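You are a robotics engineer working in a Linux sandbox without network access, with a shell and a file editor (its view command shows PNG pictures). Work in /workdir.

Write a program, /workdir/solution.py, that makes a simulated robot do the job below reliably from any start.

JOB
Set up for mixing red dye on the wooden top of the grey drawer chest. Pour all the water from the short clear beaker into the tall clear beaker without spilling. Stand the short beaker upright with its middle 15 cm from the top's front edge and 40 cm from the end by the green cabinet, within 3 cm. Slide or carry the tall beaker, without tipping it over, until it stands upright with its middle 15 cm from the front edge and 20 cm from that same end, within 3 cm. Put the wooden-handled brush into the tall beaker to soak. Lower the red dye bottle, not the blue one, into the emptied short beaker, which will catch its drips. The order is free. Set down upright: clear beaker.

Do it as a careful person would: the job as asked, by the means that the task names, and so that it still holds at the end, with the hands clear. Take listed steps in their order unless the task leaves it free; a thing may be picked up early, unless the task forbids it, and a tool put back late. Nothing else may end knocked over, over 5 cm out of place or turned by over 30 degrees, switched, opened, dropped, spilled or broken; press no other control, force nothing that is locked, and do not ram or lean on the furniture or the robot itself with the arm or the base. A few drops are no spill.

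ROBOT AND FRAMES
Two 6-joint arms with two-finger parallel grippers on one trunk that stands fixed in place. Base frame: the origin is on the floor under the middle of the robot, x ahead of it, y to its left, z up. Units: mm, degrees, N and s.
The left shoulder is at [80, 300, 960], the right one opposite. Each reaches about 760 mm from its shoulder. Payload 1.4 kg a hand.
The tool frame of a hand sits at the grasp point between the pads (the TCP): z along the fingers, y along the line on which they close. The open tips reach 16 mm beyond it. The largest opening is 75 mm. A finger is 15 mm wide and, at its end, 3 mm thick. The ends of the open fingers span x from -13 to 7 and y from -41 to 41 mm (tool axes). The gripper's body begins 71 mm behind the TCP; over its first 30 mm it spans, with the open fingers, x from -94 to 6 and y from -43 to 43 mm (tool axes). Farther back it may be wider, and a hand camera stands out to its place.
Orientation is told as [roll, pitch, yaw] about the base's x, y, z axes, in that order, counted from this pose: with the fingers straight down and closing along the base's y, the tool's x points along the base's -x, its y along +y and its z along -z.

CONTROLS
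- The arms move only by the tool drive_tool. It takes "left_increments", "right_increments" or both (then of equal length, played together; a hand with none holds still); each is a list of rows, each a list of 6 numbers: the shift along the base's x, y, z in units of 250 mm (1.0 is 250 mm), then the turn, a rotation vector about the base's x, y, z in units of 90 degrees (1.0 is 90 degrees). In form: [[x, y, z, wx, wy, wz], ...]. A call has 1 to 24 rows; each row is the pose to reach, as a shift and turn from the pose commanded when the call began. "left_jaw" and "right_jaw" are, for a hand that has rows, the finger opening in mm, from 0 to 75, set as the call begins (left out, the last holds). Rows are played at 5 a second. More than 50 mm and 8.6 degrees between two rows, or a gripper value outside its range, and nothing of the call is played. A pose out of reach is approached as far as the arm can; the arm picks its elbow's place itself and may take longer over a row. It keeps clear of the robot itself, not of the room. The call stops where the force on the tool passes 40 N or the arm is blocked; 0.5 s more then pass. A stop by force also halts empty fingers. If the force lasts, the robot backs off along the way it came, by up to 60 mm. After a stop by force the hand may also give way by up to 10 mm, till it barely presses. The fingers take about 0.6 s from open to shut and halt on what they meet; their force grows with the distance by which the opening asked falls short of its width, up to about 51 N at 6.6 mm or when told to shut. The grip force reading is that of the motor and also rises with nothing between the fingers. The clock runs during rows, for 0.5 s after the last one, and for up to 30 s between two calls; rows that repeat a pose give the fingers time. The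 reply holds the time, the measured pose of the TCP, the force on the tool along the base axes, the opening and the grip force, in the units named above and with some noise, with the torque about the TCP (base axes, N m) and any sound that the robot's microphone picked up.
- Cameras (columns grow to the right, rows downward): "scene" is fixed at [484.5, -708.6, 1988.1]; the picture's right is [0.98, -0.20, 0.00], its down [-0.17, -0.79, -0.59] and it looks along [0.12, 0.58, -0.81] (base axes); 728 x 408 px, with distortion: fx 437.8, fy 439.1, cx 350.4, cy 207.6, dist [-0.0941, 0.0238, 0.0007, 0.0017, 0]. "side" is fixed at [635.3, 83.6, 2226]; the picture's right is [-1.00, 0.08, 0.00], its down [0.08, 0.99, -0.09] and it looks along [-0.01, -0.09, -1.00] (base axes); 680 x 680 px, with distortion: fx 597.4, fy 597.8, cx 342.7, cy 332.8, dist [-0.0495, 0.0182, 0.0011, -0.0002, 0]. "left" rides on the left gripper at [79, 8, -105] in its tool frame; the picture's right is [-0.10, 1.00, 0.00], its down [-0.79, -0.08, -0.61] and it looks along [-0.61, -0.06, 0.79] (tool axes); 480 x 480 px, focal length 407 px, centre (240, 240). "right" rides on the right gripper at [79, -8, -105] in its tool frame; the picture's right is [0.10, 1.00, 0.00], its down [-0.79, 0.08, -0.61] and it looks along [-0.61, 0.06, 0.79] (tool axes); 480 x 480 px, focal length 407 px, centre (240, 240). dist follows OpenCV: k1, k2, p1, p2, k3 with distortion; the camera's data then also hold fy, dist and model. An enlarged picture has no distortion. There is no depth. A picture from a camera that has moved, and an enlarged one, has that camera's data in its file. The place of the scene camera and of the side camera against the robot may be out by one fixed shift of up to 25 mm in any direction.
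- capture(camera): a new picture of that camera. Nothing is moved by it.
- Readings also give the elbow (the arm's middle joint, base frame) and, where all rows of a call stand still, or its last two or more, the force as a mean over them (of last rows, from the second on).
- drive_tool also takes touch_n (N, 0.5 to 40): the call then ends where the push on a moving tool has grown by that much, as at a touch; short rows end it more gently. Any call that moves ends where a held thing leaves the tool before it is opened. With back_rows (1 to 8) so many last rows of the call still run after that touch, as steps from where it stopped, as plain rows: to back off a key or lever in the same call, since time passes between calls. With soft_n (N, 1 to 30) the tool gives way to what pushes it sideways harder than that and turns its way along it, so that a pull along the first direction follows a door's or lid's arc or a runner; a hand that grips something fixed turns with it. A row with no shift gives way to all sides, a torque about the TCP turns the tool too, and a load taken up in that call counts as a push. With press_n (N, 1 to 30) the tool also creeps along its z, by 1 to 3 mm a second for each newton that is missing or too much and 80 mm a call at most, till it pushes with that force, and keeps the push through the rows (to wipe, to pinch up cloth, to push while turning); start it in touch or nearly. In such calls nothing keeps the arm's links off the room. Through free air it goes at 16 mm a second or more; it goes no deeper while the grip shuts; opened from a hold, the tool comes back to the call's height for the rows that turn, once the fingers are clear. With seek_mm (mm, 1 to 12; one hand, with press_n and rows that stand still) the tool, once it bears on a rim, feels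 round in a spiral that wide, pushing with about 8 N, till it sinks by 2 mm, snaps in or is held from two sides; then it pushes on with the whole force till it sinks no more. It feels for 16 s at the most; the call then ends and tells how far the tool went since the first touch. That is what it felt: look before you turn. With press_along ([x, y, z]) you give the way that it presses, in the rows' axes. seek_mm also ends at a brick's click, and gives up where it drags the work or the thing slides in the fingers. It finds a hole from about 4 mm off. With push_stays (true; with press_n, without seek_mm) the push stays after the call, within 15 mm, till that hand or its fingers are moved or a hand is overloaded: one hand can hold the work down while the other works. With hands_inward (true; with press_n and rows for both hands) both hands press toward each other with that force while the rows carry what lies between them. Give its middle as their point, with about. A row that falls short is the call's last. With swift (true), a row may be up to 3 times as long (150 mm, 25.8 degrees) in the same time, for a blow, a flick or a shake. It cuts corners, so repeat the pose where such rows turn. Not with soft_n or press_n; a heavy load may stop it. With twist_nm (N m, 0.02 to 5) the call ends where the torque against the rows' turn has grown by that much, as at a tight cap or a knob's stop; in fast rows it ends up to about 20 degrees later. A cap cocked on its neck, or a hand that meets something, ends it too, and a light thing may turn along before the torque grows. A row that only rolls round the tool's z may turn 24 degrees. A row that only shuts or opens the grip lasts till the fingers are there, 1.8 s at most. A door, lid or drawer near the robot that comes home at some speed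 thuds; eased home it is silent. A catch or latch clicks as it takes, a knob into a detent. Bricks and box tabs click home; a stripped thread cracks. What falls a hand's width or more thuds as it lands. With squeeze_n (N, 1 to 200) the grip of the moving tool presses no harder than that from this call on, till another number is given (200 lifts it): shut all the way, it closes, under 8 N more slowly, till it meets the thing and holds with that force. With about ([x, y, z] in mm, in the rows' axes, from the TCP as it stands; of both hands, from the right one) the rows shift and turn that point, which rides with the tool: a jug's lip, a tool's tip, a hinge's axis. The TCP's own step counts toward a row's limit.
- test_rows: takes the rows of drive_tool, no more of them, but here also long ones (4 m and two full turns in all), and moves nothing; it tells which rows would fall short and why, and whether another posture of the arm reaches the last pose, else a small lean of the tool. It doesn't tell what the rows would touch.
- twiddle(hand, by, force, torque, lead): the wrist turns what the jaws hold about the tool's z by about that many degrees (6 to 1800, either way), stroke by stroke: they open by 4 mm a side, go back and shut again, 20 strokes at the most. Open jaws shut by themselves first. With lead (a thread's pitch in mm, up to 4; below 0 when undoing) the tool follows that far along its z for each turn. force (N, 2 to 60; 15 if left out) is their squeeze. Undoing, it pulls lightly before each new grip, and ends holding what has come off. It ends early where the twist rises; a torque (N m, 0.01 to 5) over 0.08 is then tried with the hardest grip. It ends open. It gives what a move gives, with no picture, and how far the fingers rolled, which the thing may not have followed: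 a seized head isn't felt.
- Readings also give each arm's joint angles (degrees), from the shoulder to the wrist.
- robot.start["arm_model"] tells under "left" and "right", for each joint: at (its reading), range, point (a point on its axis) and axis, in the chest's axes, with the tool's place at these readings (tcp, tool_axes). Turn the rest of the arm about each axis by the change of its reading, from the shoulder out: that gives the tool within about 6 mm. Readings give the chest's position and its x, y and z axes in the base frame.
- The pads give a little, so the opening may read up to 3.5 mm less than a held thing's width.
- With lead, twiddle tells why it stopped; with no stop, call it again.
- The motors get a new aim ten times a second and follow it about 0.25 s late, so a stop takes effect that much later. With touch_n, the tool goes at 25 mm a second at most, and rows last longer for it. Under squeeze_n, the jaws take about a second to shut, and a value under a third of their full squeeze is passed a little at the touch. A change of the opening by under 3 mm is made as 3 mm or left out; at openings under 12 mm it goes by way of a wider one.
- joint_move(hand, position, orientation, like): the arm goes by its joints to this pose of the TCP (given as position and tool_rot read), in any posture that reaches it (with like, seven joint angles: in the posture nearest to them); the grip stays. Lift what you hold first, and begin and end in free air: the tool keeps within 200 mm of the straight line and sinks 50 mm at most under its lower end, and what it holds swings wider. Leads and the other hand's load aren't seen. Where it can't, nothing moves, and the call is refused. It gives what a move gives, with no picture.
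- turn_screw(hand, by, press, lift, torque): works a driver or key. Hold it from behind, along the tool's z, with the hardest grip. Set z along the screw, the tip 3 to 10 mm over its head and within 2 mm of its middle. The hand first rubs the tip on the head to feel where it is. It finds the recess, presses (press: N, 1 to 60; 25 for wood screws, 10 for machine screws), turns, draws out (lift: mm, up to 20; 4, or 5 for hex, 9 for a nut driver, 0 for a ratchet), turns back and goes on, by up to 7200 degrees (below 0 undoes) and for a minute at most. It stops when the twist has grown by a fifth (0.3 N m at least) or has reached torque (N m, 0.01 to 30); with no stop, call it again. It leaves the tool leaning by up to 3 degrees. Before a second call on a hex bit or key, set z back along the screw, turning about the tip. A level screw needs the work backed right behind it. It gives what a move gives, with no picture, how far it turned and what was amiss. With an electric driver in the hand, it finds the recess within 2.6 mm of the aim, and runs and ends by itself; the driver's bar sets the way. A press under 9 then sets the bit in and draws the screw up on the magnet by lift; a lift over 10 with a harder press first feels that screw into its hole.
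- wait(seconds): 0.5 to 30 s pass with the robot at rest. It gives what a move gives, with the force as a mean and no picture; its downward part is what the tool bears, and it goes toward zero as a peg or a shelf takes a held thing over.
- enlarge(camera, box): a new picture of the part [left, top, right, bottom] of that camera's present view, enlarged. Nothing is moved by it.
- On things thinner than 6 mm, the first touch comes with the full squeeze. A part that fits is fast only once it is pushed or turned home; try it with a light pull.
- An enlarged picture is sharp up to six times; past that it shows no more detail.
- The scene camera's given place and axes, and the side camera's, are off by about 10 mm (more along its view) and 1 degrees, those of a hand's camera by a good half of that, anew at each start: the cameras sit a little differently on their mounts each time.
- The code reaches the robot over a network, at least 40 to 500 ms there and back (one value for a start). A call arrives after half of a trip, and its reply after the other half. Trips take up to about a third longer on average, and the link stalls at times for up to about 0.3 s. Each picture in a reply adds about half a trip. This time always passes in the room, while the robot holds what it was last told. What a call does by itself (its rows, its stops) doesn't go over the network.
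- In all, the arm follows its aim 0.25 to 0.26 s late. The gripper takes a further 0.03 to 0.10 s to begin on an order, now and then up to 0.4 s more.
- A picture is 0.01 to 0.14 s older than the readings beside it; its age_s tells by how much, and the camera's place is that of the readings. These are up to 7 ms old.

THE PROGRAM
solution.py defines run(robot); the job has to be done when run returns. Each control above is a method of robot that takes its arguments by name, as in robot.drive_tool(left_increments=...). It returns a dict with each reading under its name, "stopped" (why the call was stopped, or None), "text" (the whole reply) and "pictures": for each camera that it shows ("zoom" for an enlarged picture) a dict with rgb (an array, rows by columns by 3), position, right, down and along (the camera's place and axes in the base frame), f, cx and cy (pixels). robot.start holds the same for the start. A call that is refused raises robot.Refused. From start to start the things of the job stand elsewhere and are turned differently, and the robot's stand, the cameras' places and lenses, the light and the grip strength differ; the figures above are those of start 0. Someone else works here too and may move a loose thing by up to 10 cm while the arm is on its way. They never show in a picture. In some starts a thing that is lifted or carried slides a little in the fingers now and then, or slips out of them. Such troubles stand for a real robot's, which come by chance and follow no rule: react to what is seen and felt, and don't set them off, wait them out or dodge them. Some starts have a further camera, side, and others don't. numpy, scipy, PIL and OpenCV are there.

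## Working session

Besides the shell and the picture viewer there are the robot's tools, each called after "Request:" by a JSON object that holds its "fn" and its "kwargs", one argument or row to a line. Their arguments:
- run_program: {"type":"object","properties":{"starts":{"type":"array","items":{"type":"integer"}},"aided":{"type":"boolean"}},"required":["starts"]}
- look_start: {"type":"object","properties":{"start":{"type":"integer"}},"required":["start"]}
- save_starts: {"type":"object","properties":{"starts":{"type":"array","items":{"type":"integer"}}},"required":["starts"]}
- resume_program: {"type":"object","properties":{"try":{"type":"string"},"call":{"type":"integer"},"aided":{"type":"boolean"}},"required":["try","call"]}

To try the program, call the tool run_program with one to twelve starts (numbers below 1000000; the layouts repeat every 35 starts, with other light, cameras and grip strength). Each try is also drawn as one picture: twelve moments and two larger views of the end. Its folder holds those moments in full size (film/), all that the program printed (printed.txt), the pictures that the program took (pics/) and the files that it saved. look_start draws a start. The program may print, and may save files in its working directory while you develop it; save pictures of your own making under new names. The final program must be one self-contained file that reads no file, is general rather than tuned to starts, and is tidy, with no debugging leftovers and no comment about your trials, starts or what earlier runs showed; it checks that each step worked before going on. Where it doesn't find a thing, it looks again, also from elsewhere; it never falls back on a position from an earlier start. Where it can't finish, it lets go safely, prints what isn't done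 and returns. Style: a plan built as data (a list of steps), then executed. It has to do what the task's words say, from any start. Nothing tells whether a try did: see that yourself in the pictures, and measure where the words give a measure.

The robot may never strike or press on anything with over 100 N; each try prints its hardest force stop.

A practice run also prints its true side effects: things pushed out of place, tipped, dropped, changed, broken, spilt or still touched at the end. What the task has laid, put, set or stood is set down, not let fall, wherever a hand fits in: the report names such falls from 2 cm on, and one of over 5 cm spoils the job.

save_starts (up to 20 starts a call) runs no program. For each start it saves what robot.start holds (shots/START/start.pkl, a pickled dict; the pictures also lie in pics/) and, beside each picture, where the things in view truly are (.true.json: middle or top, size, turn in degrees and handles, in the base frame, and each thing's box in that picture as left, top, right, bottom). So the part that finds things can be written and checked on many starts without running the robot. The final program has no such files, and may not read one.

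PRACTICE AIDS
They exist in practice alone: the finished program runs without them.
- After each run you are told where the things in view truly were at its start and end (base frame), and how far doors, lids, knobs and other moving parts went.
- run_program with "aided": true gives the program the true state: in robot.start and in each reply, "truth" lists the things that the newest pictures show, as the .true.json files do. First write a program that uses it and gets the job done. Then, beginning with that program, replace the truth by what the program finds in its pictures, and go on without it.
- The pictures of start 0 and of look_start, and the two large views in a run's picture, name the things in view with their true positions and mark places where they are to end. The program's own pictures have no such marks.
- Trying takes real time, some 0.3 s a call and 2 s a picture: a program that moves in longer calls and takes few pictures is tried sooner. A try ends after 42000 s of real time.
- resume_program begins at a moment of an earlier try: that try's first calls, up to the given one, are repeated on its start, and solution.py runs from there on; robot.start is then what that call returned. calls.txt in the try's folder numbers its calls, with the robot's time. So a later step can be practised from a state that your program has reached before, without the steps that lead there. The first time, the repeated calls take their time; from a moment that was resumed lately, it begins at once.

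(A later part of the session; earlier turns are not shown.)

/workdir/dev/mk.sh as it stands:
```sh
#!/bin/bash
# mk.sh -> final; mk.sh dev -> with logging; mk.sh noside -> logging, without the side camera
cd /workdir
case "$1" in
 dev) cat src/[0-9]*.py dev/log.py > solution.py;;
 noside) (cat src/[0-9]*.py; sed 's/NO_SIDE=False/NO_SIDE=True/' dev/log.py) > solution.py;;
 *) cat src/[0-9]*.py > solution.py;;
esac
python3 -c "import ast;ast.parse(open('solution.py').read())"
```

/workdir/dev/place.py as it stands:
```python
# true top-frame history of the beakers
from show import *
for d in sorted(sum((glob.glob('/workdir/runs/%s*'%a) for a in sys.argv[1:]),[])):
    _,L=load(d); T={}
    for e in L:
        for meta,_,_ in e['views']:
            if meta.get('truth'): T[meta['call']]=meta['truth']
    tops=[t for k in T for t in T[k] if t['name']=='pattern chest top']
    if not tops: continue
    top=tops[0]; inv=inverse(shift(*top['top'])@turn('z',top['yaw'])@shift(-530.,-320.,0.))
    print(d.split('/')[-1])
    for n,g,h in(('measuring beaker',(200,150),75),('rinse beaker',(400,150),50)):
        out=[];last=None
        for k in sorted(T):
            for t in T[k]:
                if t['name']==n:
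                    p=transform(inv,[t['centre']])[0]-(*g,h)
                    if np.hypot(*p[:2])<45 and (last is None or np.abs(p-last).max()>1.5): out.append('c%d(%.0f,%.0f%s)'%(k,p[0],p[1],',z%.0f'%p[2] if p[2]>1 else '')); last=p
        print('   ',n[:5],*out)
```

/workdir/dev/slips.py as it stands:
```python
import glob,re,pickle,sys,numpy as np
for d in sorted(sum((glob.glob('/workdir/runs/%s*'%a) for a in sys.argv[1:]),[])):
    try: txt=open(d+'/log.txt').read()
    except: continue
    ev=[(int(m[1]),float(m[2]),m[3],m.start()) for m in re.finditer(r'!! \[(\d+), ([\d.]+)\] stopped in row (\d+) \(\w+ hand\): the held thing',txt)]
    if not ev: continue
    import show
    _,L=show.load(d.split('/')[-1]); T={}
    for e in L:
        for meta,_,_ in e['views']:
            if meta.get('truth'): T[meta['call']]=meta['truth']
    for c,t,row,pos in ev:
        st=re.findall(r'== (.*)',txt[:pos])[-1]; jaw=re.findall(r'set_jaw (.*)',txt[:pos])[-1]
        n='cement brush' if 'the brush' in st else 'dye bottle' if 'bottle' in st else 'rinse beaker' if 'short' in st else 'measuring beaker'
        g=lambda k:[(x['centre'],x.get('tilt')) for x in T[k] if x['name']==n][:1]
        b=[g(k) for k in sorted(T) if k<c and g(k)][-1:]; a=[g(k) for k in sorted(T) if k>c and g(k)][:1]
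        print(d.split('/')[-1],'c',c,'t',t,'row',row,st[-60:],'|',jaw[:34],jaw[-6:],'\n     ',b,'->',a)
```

Request:
{"fn": "run_program", "kwargs": {
  "starts": [529,530,531,532,533,534,535,536,537,538,539,545],
  "aided": true
}}

```text
start 529: the program ran to its end; ended at 377 s after 238 calls; force stops 0; side effects: none; picture: runs/026_start529/film.png
truly, at the start (base frame, mm): rinse beaker middle [627.0, 177.0, 970.0], turned -131.0 degrees; measuring beaker middle [626.0, 20.0, 995.0], turned -165.0 degrees; pattern chest top top [697.0, 109.0, 920.0], turned -85.0 degrees; cement brush middle [418.0, 157.0, 928.0], turned 103.0 degrees; dye bottle middle [638.0, 281.0, 985.0], turned -6.0 degrees; counter pattern middle [580.0, -235.0, 921.0], turned -85.0 degrees; pattern chest size thirty-five drawer middle [589.0, 99.0, 799.0], slid to 0.0 (shut 0.0, open 437.0); pattern chest size thirty-six drawer middle [589.0, 99.0, 692.0], slid to 0.0 (shut 0.0, open 437.0); pattern chest size thirty-seven drawer middle [589.0, 99.0, 585.0], slid to 0.0 (shut 0.0, open 437.0)
truly, at the end (base frame, mm): rinse beaker middle [518.0, 219.0, 970.0], turned -119.0 degrees; measuring beaker middle [501.0, 426.0, 995.0], turned -137.0 degrees; pattern chest top top [697.0, 109.0, 920.0], turned -85.0 degrees; cement brush middle [485.0, 420.0, 1015.0], turned 23.0 degrees; dye bottle middle [521.0, 217.0, 989.0], turned -6.0 degrees; counter pattern middle [580.0, -235.0, 921.0], turned -85.0 degrees; pattern chest size thirty-five drawer middle [589.0, 99.0, 799.0], slid to 0.0 (shut 0.0, open 437.0)
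truly, parts that move: pattern chest size thirty-five drawer slides from 0 (shut) to 437 (open) mm: 0 at the start, 0 to 0 on the way, 0 at the end; pattern chest size thirty-six drawer slides from 0 (shut) to 437 (open) mm: 0 at the start, 0 to 0 on the way, 0 at the end; pattern chest size thirty-seven drawer slides from 0 (shut) to 437 (open) mm: 0 at the start, 0 to 0 on the way, 0 at the end
t377 c238 All is done.
t377 c238 END {'short': [405.0, 154.0], 'tall ': [195.0, 156.0], 'red b': [403.0, 153.0], 'blue ': [119.0, 434.0], 'brush': [195.0, 156.0]} [238, 376.6]

start 530: the program ran to its end; ended at 545 s after 325 calls; force stops 0; side effects: none; picture: runs/026_start530/film.png
truly, at the start (base frame, mm): rinse beaker middle [604.0, -28.0, 970.0], turned -155.0 degrees; measuring beaker middle [601.0, -157.0, 995.0], turned 99.0 degrees; pattern chest top top [712.0, -152.0, 920.0], turned -84.0 degrees; cement brush middle [440.0, 53.0, 928.0], turned -163.0 degrees; dye bottle middle [753.0, 241.0, 985.0], turned -147.0 degrees; counter pattern middle [591.0, -429.0, 921.0], turned -84.0 degrees; pattern chest size thirty-five drawer middle [605.0, -162.0, 799.0], slid to 0.0 (shut 0.0, open 437.0); pattern chest size thirty-six drawer middle [605.0, -162.0, 692.0], slid to 0.0 (shut 0.0, open 437.0); pattern chest size thirty-seven drawer middle [605.0, -162.0, 585.0], slid to 0.0 (shut 0.0, open 437.0)
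truly, at the end (base frame, mm): rinse beaker middle [535.0, -38.0, 970.0], turned -137.0 degrees; measuring beaker middle [516.0, 159.0, 995.0], turned 144.0 degrees; pattern chest top top [712.0, -152.0, 920.0], turned -84.0 degrees; cement brush middle [518.0, 162.0, 1018.0], turned -109.0 degrees; dye bottle middle [536.0, -39.0, 989.0], turned -175.0 degrees; counter pattern middle [591.0, -429.0, 921.0], turned -84.0 degrees; pattern chest size thirty-five drawer middle [605.0, -162.0, 799.0], slid to 0.0 (shut 0.0, open 437.0)
truly, parts that move: pattern chest size thirty-five drawer slides from 0 (shut) to 437 (open) mm: 0 at the start, 0 to 0 on the way, 0 at the end; pattern chest size thirty-six drawer slides from 0 (shut) to 437 (open) mm: 0 at the start, 0 to 0 on the way, 0 at the end; pattern chest size thirty-seven drawer slides from 0 (shut) to 437 (open) mm: 0 at the start, 0 to 0 on the way, 0 at the end
t172 c95 Setback: the tall beaker is no longer where it stood
t545 c325 All is done.
t545 c325 END {'tall ': [202.0, 156.0], 'short': [401.0, 154.0], 'red b': [401.0, 154.0], 'blue ': [55.0, 431.0], 'brush': [202.0, 156.0]} [325, 545.0]

start 531: the program ran to its end; ended at 405 s after 238 calls; force stops 0; side effects: none; picture: runs/026_start531/film.png
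truly, at the start (base frame, mm): rinse beaker middle [535.0, 185.0, 970.0], turned 148.0 degrees; measuring beaker middle [569.0, -43.0, 995.0], turned 12.0 degrees; pattern chest top top [706.0, -20.0, 920.0], turned -85.0 degrees; cement brush middle [415.0, 149.0, 928.0], turned 88.0 degrees; dye bottle middle [645.0, 347.0, 985.0], turned -179.0 degrees; counter pattern middle [536.0, -336.0, 921.0], turned -85.0 degrees; pattern chest size thirty-five drawer middle [598.0, -30.0, 799.0], slid to 0.0 (shut 0.0, open 437.0); pattern chest size thirty-six drawer middle [598.0, -30.0, 692.0], slid to 0.0 (shut 0.0, open 437.0)
truly, at the end (base frame, mm): rinse beaker middle [532.0, 98.0, 970.0], turned 130.0 degrees; measuring beaker middle [516.0, 293.0, 995.0], turned 53.0 degrees; pattern chest top top [706.0, -20.0, 920.0], turned -85.0 degrees; cement brush middle [524.0, 291.0, 1018.0], turned 158.0 degrees; dye bottle middle [535.0, 94.0, 989.0], turned -153.0 degrees; counter pattern middle [536.0, -336.0, 921.0], turned -85.0 degrees
truly, parts that move: pattern chest size thirty-five drawer slides from 0 (shut) to 437 (open) mm: 0 at the start, 0 to 0 on the way, 0 at the end; pattern chest size thirty-six drawer slides from 0 (shut) to 437 (open) mm: 0 at the start, 0 to 0 on the way, 0 at the end; pattern chest size thirty-seven drawer slides from 0 (shut) to 437 (open) mm: 0 at the start, 0 to 0 on the way, 0 at the end
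t405 c238 All is done.
t405 c238 END {'short': [400.0, 156.0], 'tall ': [204.0, 158.0], 'red b': [400.0, 156.0], 'blue ': [92.0, 379.0], 'brush': [204.0, 158.0]} [238, 404.7]

start 532: the program ran to its end; ended at 443 s after 280 calls; force stops 0; side effects: none; picture: runs/026_start532/film.png
truly, at the start (base frame, mm): rinse beaker middle [649.0, 42.0, 970.0], turned -47.0 degrees; measuring beaker middle [677.0, -147.0, 995.0], turned 179.0 degrees; pattern chest top top [739.0, -86.0, 920.0], turned -84.0 degrees; cement brush middle [466.0, 10.0, 928.0], turned 96.0 degrees; dye bottle middle [693.0, 151.0, 985.0], turned -47.0 degrees; counter pattern middle [632.0, -454.0, 921.0], turned -84.0 degrees; pattern chest size thirty-five drawer middle [632.0, -98.0, 799.0], slid to 0.0 (shut 0.0, open 437.0); pattern chest size thirty-six drawer middle [632.0, -98.0, 692.0], slid to 0.0 (shut 0.0, open 437.0)
truly, at the end (base frame, mm): rinse beaker middle [558.0, 19.0, 970.0], turned -27.0 degrees; measuring beaker middle [540.0, 222.0, 995.0], turned -160.0 degrees; pattern chest top top [739.0, -86.0, 920.0], turned -84.0 degrees; cement brush middle [547.0, 216.0, 1018.0], turned 165.0 degrees; dye bottle middle [561.0, 15.0, 989.0], turned -97.0 degrees; counter pattern middle [632.0, -454.0, 921.0], turned -84.0 degrees
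truly, parts that move: pattern chest size thirty-five drawer slides from 0 (shut) to 437 (open) mm: 0 at the start, 0 to 0 on the way, 0 at the end; pattern chest size thirty-six drawer slides from 0 (shut) to 437 (open) mm: 0 at the start, 0 to 0 on the way, 0 at the end; pattern chest size thirty-seven drawer slides from 0 (shut) to 437 (open) mm: 0 at the start, 0 to 0 on the way, 0 at the end
t442 c280 All is done.
t442 c280 END {'tall ': [200.0, 157.0], 'short': [403.0, 153.0], 'blue ': [143.0, 430.0], 'red b': [403.0, 153.0], 'brush': [200.0, 157.0]} [280, 442.5]

start 533: the program ran to its end; ended at 489 s after 296 calls; force stops 0; side effects: none; picture: runs/026_start533/film.png
truly, at the start (base frame, mm): rinse beaker middle [620.0, 115.0, 970.0], turned 172.0 degrees; measuring beaker middle [630.0, -139.0, 995.0], turned 86.0 degrees; pattern chest top top [655.0, -71.0, 920.0], turned -97.0 degrees; cement brush middle [425.0, 86.0, 928.0], turned -99.0 degrees; dye bottle middle [644.0, 210.0, 985.0], turned 47.0 degrees; counter pattern middle [479.0, -290.0, 921.0], turned -97.0 degrees
truly, at the end (base frame, mm): rinse beaker middle [508.0, 74.0, 970.0], turned 175.0 degrees; measuring beaker middle [526.0, 278.0, 995.0], turned 164.0 degrees; pattern chest top top [655.0, -71.0, 920.0], turned -97.0 degrees; cement brush middle [535.0, 270.0, 1018.0], turned 3.0 degrees; dye bottle middle [511.0, 74.0, 989.0], turned 25.0 degrees; counter pattern middle [479.0, -290.0, 921.0], turned -97.0 degrees; pattern chest size thirty-five drawer middle [548.0, -58.0, 799.0], slid to 0.0 (shut 0.0, open 437.0)
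truly, parts that move: pattern chest size thirty-five drawer slides from 0 (shut) to 437 (open) mm: 0 at the start, 0 to 0 on the way, 0 at the end; pattern chest size thirty-six drawer slides from 0 (shut) to 437 (open) mm: 0 at the start, 0 to 0 on the way, 0 at the end; pattern chest size thirty-seven drawer slides from 0 (shut) to 437 (open) mm: 0 at the start, 0 to 0 on the way, 0 at the end
t489 c296 All is done.
t489 c296 END {'short': [402.0, 156.0], 'tall ': [198.0, 150.0], 'red b': [402.0, 156.0], 'blue ': [27.0, 427.0], 'brush': [198.0, 150.0]} [296, 488.6]

start 534: the program ran to its end; ended at 590 s after 291 calls; force stops 0; side effects: none; picture: runs/026_start534/film.png
truly, at the start (base frame, mm): rinse beaker middle [551.0, 476.0, 970.0], turned -20.0 degrees; measuring beaker middle [754.0, 309.0, 995.0], turned -158.0 degrees; pattern chest top top [672.0, 436.0, 920.0], turned -44.0 degrees; cement brush middle [542.0, 269.0, 928.0], turned -95.0 degrees; dye bottle middle [554.0, 674.0, 985.0], turned -158.0 degrees; dye bottle middle [506.0, 748.0, 985.0], turned 136.0 degrees; pattern chest size thirty-five drawer middle [597.0, 358.0, 799.0], slid to 0.0 (shut 0.0, open 437.0)
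truly, at the end (base frame, mm): rinse beaker middle [465.0, 407.0, 970.0], turned -15.0 degrees; measuring beaker middle [320.0, 544.0, 995.0], turned -77.0 degrees; pattern chest top top [672.0, 436.0, 920.0], turned -44.0 degrees; cement brush middle [322.0, 546.0, 1018.0], turned -160.0 degrees; dye bottle middle [469.0, 410.0, 989.0], turned -179.0 degrees; pattern chest size thirty-five drawer middle [597.0, 358.0, 799.0], slid to 0.0 (shut 0.0, open 437.0)
truly, parts that move: pattern chest size thirty-five drawer slides from 0 (shut) to 437 (open) mm: 0 at the start, 0 to 0 on the way, 0 at the end; pattern chest size thirty-six drawer slides from 0 (shut) to 437 (open) mm: 0 at the start, 0 to 0 on the way, 0 at the end; pattern chest size thirty-seven drawer slides from 0 (shut) to 437 (open) mm: 0 at the start, 0 to 0 on the way, 0 at the end
t589 c291 All is done.
t589 c291 END {'tall ': [201.0, 155.0], 'short': [401.0, 156.0], 'red b': [401.0, 156.0], 'blue ': [194.0, 431.0], 'brush': [201.0, 155.0]} [291, 588.7]

start 535: the program ran to its end; ended at 451 s after 277 calls; force stops 0; side effects: none; picture: runs/026_start535/film.png
truly, at the start (base frame, mm): rinse beaker middle [601.0, 75.0, 970.0], turned 139.0 degrees; measuring beaker middle [569.0, -115.0, 995.0], turned -178.0 degrees; pattern chest top top [651.0, -76.0, 920.0], turned -95.0 degrees; cement brush middle [382.0, 119.0, 928.0], turned 96.0 degrees; dye bottle middle [778.0, 179.0, 985.0], turned -91.0 degrees; counter pattern middle [474.0, -398.0, 921.0], turned -95.0 degrees
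truly, at the end (base frame, mm): rinse beaker middle [497.0, 67.0, 970.0], turned 136.0 degrees; measuring beaker middle [512.0, 267.0, 995.0], turned -101.0 degrees; pattern chest top top [651.0, -76.0, 920.0], turned -95.0 degrees; cement brush middle [495.0, 263.0, 1015.0], turned 8.0 degrees; dye bottle middle [499.0, 64.0, 989.0], turned -149.0 degrees; counter pattern middle [474.0, -398.0, 921.0], turned -95.0 degrees; pattern chest size thirty-five drawer middle [543.0, -67.0, 799.0], slid to 0.0 (shut 0.0, open 437.0)
truly, parts that move: pattern chest size thirty-five drawer slides from 0 (shut) to 437 (open) mm: 0 at the start, 0 to 0 on the way, 0 at the end; pattern chest size thirty-six drawer slides from 0 (shut) to 437 (open) mm: 0 at the start, 0 to 0 on the way, 0 at the end; pattern chest size thirty-seven drawer slides from 0 (shut) to 437 (open) mm: 0 at the start, 0 to 0 on the way, 0 at the end
t451 c277 All is done.
t451 c277 END {'tall ': [201.0, 153.0], 'short': [402.0, 155.0], 'red b': [402.0, 155.0], 'blue ': [127.0, 431.0], 'brush': [201.0, 153.0]} [277, 450.9]

start 536: the program ran to its end; ended at 484 s after 272 calls; force stops 0; side effects: none; picture: runs/026_start536/film.png
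truly, at the start (base frame, mm): rinse beaker middle [536.0, 37.0, 970.0], turned -130.0 degrees; measuring beaker middle [585.0, -105.0, 995.0], turned -172.0 degrees; pattern chest top top [655.0, -41.0, 920.0], turned -86.0 degrees; cement brush middle [381.0, 144.0, 928.0], turned -81.0 degrees; dye bottle middle [753.0, 162.0, 985.0], turned -112.0 degrees; counter pattern middle [531.0, -424.0, 921.0], turned -86.0 degrees; pattern chest size thirty-five drawer middle [548.0, -48.0, 799.0], slid to 0.0 (shut 0.0, open 437.0)
truly, at the end (base frame, mm): rinse beaker middle [484.0, 73.0, 970.0], turned -123.0 degrees; measuring beaker middle [468.0, 274.0, 995.0], turned -98.0 degrees; pattern chest top top [655.0, -41.0, 920.0], turned -86.0 degrees; cement brush middle [477.0, 270.0, 1018.0], turned 176.0 degrees; dye bottle middle [487.0, 69.0, 989.0], turned -172.0 degrees; counter pattern middle [531.0, -424.0, 921.0], turned -86.0 degrees; pattern chest size thirty-five drawer middle [548.0, -48.0, 799.0], slid to 0.0 (shut 0.0, open 437.0)
truly, parts that move: pattern chest size thirty-five drawer slides from 0 (shut) to 437 (open) mm: 0 at the start, 0 to 0 on the way, 0 at the end; pattern chest size thirty-six drawer slides from 0 (shut) to 437 (open) mm: 0 at the start, 0 to 0 on the way, 0 at the end; pattern chest size thirty-seven drawer slides from 0 (shut) to 437 (open) mm: 0 at the start, 0 to 0 on the way, 0 at the end
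t103 c47 Setback: the tall beaker is no longer where it stood
t483 c272 All is done.
t483 c272 END {'tall ': [202.0, 153.0], 'short': [403.0, 156.0], 'red b': [403.0, 156.0], 'blue ': [162.0, 432.0], 'brush': [202.0, 153.0]} [272, 482.9]

start 537: the program ran to its end; ended at 427 s after 263 calls; force stops 0; side effects: none; picture: runs/026_start537/film.png
truly, at the start (base frame, mm): rinse beaker middle [680.0, 199.0, 970.0], turned 21.0 degrees; measuring beaker middle [669.0, -29.0, 995.0], turned -82.0 degrees; pattern chest top top [715.0, -44.0, 920.0], turned -91.0 degrees; cement brush middle [423.0, 279.0, 928.0], turned 77.0 degrees; dye bottle middle [666.0, 418.0, 985.0], turned -86.0 degrees; counter pattern middle [565.0, -310.0, 921.0], turned -91.0 degrees; vamp pattern middle [657.0, 144.0, 780.0], turned -98.0 degrees; pattern chest size thirty-five drawer middle [608.0, -43.0, 799.0], slid to 0.0 (shut 0.0, open 437.0); pattern chest size thirty-six drawer middle [608.0, -43.0, 692.0], slid to 0.0 (shut 0.0, open 437.0)
truly, at the end (base frame, mm): rinse beaker middle [549.0, 91.0, 970.0], turned 3.0 degrees; measuring beaker middle [548.0, 283.0, 995.0], turned -42.0 degrees; pattern chest top top [715.0, -44.0, 920.0], turned -91.0 degrees; cement brush middle [553.0, 281.0, 1018.0], turned 180.0 degrees; dye bottle middle [552.0, 88.0, 989.0], turned -116.0 degrees; counter pattern middle [565.0, -310.0, 921.0], turned -91.0 degrees
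truly, parts that move: pattern chest size thirty-five drawer slides from 0 (shut) to 437 (open) mm: 0 at the start, 0 to 0 on the way, 0 at the end; pattern chest size thirty-six drawer slides from 0 (shut) to 437 (open) mm: 0 at the start, 0 to 0 on the way, 0 at the end; pattern chest size thirty-seven drawer slides from 0 (shut) to 437 (open) mm: 0 at the start, 0 to 0 on the way, 0 at the end
t427 c263 All is done.
t427 c263 END {'tall ': [202.0, 150.0], 'short': [393.0, 154.0], 'red b': [393.0, 154.0], 'blue ': [56.0, 431.0], 'brush': [202.0, 150.0]} [263, 426.6]

start 538: the program ran to its end; ended at 428 s after 264 calls; force stops 0; side effects: none; picture: runs/026_start538/film.png
truly, at the start (base frame, mm): rinse beaker middle [649.0, 219.0, 970.0], turned -90.0 degrees; measuring beaker middle [622.0, 77.0, 995.0], turned 18.0 degrees; pattern chest top top [673.0, -9.0, 920.0], turned -86.0 degrees; cement brush middle [378.0, 193.0, 928.0], turned -94.0 degrees; dye bottle middle [591.0, 319.0, 985.0], turned -86.0 degrees; counter pattern middle [542.0, -251.0, 921.0], turned -86.0 degrees; pattern chest size thirty-five drawer middle [566.0, -16.0, 799.0], slid to 0.0 (shut 0.0, open 437.0); pattern chest size thirty-six drawer middle [566.0, -16.0, 692.0], slid to 0.0 (shut 0.0, open 437.0)
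truly, at the end (base frame, mm): rinse beaker middle [494.0, 109.0, 970.0], turned -109.0 degrees; measuring beaker middle [488.0, 309.0, 995.0], turned 48.0 degrees; pattern chest top top [673.0, -9.0, 920.0], turned -86.0 degrees; cement brush middle [469.0, 314.0, 1016.0], turned 2.0 degrees; dye bottle middle [499.0, 109.0, 989.0], turned -99.0 degrees; counter pattern middle [542.0, -251.0, 921.0], turned -86.0 degrees
truly, parts that move: pattern chest size thirty-five drawer slides from 0 (shut) to 437 (open) mm: 0 at the start, 0 to 0 on the way, 0 at the end; pattern chest size thirty-six drawer slides from 0 (shut) to 437 (open) mm: 0 at the start, 0 to 0 on the way, 0 at the end; pattern chest size thirty-seven drawer slides from 0 (shut) to 437 (open) mm: 0 at the start, 0 to 0 on the way, 0 at the end
t427 c264 All is done.
t427 c264 END {'tall ': [199.0, 157.0], 'short': [399.0, 148.0], 'blue ': [21.0, 431.0], 'red b': [399.0, 148.0], 'brush': [199.0, 157.0]} [264, 427.3]

start 539: the program ran to its end; ended at 372 s after 240 calls; force stops 0; side effects: none; picture: runs/026_start539/film.png
truly, at the start (base frame, mm): rinse beaker middle [581.0, 190.0, 970.0], turned 91.0 degrees; measuring beaker middle [598.0, 66.0, 995.0], turned 5.0 degrees; pattern chest top top [663.0, 98.0, 920.0], turned -90.0 degrees; cement brush middle [374.0, 160.0, 928.0], turned -101.0 degrees; dye bottle middle [689.0, 310.0, 985.0], turned -1.0 degrees; counter pattern middle [511.0, -285.0, 921.0], turned -90.0 degrees; pattern chest size thirty-five drawer middle [555.0, 98.0, 799.0], slid to 0.0 (shut 0.0, open 437.0); sponge middle [35.0, -818.0, 876.0]
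truly, at the end (base frame, mm): rinse beaker middle [500.0, 226.0, 970.0], turned 91.0 degrees; measuring beaker middle [500.0, 428.0, 995.0], turned 61.0 degrees; pattern chest top top [663.0, 98.0, 920.0], turned -90.0 degrees; cement brush middle [511.0, 435.0, 1018.0], turned -148.0 degrees; dye bottle middle [505.0, 224.0, 989.0], turned -12.0 degrees; counter pattern middle [511.0, -285.0, 921.0], turned -90.0 degrees; pattern chest size thirty-five drawer middle [555.0, 98.0, 799.0], slid to 0.0 (shut 0.0, open 437.0)
truly, parts that move: pattern chest size thirty-five drawer slides from 0 (shut) to 437 (open) mm: 0 at the start, 0 to 0 on the way, 0 at the end; pattern chest size thirty-six drawer slides from 0 (shut) to 437 (open) mm: 0 at the start, 0 to 0 on the way, 0 at the end; pattern chest size thirty-seven drawer slides from 0 (shut) to 437 (open) mm: 0 at the start, 0 to 0 on the way, 0 at the end
t372 c240 All is done.
t372 c240 END {'short': [401.0, 157.0], 'tall ': [199.0, 156.0], 'blue ': [173.0, 432.0], 'red b': [401.0, 157.0], 'brush': [199.0, 156.0]} [240, 371.9]

start 545: the program ran to its end; ended at 380 s after 241 calls; force stops 0; side effects: none; picture: runs/026_start545/film.png
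truly, at the start (base frame, mm): rinse beaker middle [607.0, 241.0, 970.0], turned 178.0 degrees; measuring beaker middle [706.0, 36.0, 995.0], turned 140.0 degrees; pattern chest top top [847.0, 163.0, 920.0], turned -51.0 degrees; cement brush middle [434.0, 220.0, 928.0], turned -71.0 degrees; dye bottle middle [612.0, 443.0, 985.0], turned -54.0 degrees; dye bottle middle [626.0, 549.0, 985.0], turned 129.0 degrees
truly, at the end (base frame, mm): rinse beaker middle [635.0, 155.0, 970.0], turned 137.0 degrees; measuring beaker middle [512.0, 315.0, 995.0], turned -165.0 degrees; pattern chest top top [847.0, 163.0, 920.0], turned -51.0 degrees; cement brush middle [522.0, 316.0, 1018.0], turned -172.0 degrees; dye bottle middle [640.0, 153.0, 989.0], turned -64.0 degrees; dye bottle middle [626.0, 549.0, 985.0], turned 129.0 degrees
truly, parts that move: pattern chest size thirty-five drawer slides from 0 (shut) to 437 (open) mm: 0 at the start, 0 to 0 on the way, 0 at the end; pattern chest size thirty-six drawer slides from 0 (shut) to 437 (open) mm: 0 at the start, 0 to 0 on the way, 0 at the end
t380 c241 All is done.
t380 c241 END {'short': [404.0, 151.0], 'tall ': [201.0, 154.0], 'red b': [404.0, 151.0], 'blue ': [89.0, 390.0], 'brush': [201.0, 154.0]} [241, 380.0]
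```

```bash
cd /workdir; cp -r src src_026; cd dev; python3 scan.py 026; python3 slips.py 026; python3 place.py 026 | paste - - - | cut -c1-200
```

```text
026_start529 c187 err [0, -1, 10, 0, 0, 0] lead [0, 1, -9, 1, 2, 0]
026_start530 Setback: the tall beaker is no longer where it stood
026_start531 
026_start532 c237 err [-3, -1, 11, 0, 0, 0] lead [2, -1, -11, -1, 1, 1]
026_start533 
026_start534 !! [5, 8.8] None ['right hand out of reach, approached as far as the arm can: row 7 (row 7: joint 4 at its end | !! [6, 9.9] None ['right hand out of reach, approached as far as the arm can: row 1 (row 1: joint 4 at its end | stand the tall beaker at its place: left pitch 72 cost 95 | stand the tall beaker at its place: left pitch 72 cost 98 | #126 check_hold short 0.55 [-4, 2, 2, 1, 0, 1] | #132 check_hold short 0.49 [1, 0, 0, 0, 0, 0]
026_start535 #137 check_hold red b 0.81 [-58, 4, 20, 2, 58, -2]
026_start536 Setback: the tall beaker is no longer where it stood
026_start537 set the tall beaker aside: right pitch 67 cost 70
026_start538 
026_start539 
026_start545 !! [5, 6.9] None ['right hand out of reach, approached as far as the arm can: row 8 (row 8: joint 4 at its end | stand the tall beaker at its place: left pitch 72 cost 113 | stand the tall beaker at its place: left pitch 74 cost 120
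026_start529	    measu c35(2,-7,z17) c48(-3,3)	    rinse c100(0,-3,z15) c116(4,-1) c174(5,1)
026_start530	    measu c127(-4,-5,z18) c142(0,9)	    rinse c194(-13,-0,z15) c206(-2,2) c262(-2,6)
026_start531	    measu c44(1,0,z17) c59(2,8)	    rinse c114(-15,0,z10) c127(-4,4) c185(-3,7)
026_start532	    measu c77(2,-9,z19) c94(3,4)	    rinse c150(-7,-8,z15) c164(6,1)
026_start533	    measu c110(5,5,z20) c123(-1,-1)	    rinse c175(-1,-3,z12) c189(4,6)
026_start534	    measu c85(12,-16,z11) c101(2,3)	    rinse c160(-0,-0,z15) c175(2,3) c231(1,5)
026_start535	    measu c205(1,-9,z18) c221(0,3)	    rinse c105(-5,-7,z14) c121(1,4)
026_start536	    measu c81(4,-5,z18) c95(3,5)	    rinse c148(-3,3,z11) c162(-1,2) c217(4,7)
026_start537	    measu c67(10,-9,z19) c80(6,-3)	    rinse c133(-3,-8,z8) c147(-3,1)
026_start538	    measu c74(-4,-0,z21) c88(-0,8)	    rinse c143(-4,9,z14) c157(-0,-0)
026_start539	    measu c46(5,0,z15) c60(0,7)	    rinse c112(2,-8,z15) c125(1,5) c239(2,7)
026_start545	    measu c46(3,-24,z17) c61(1,5)	    rinse c115(4,5,z17) c128(2,-1)
```

```bash
cd /workdir; dev/mk.sh noside; grep -c "NO_SIDE=True" solution.py
```

```text
1
```

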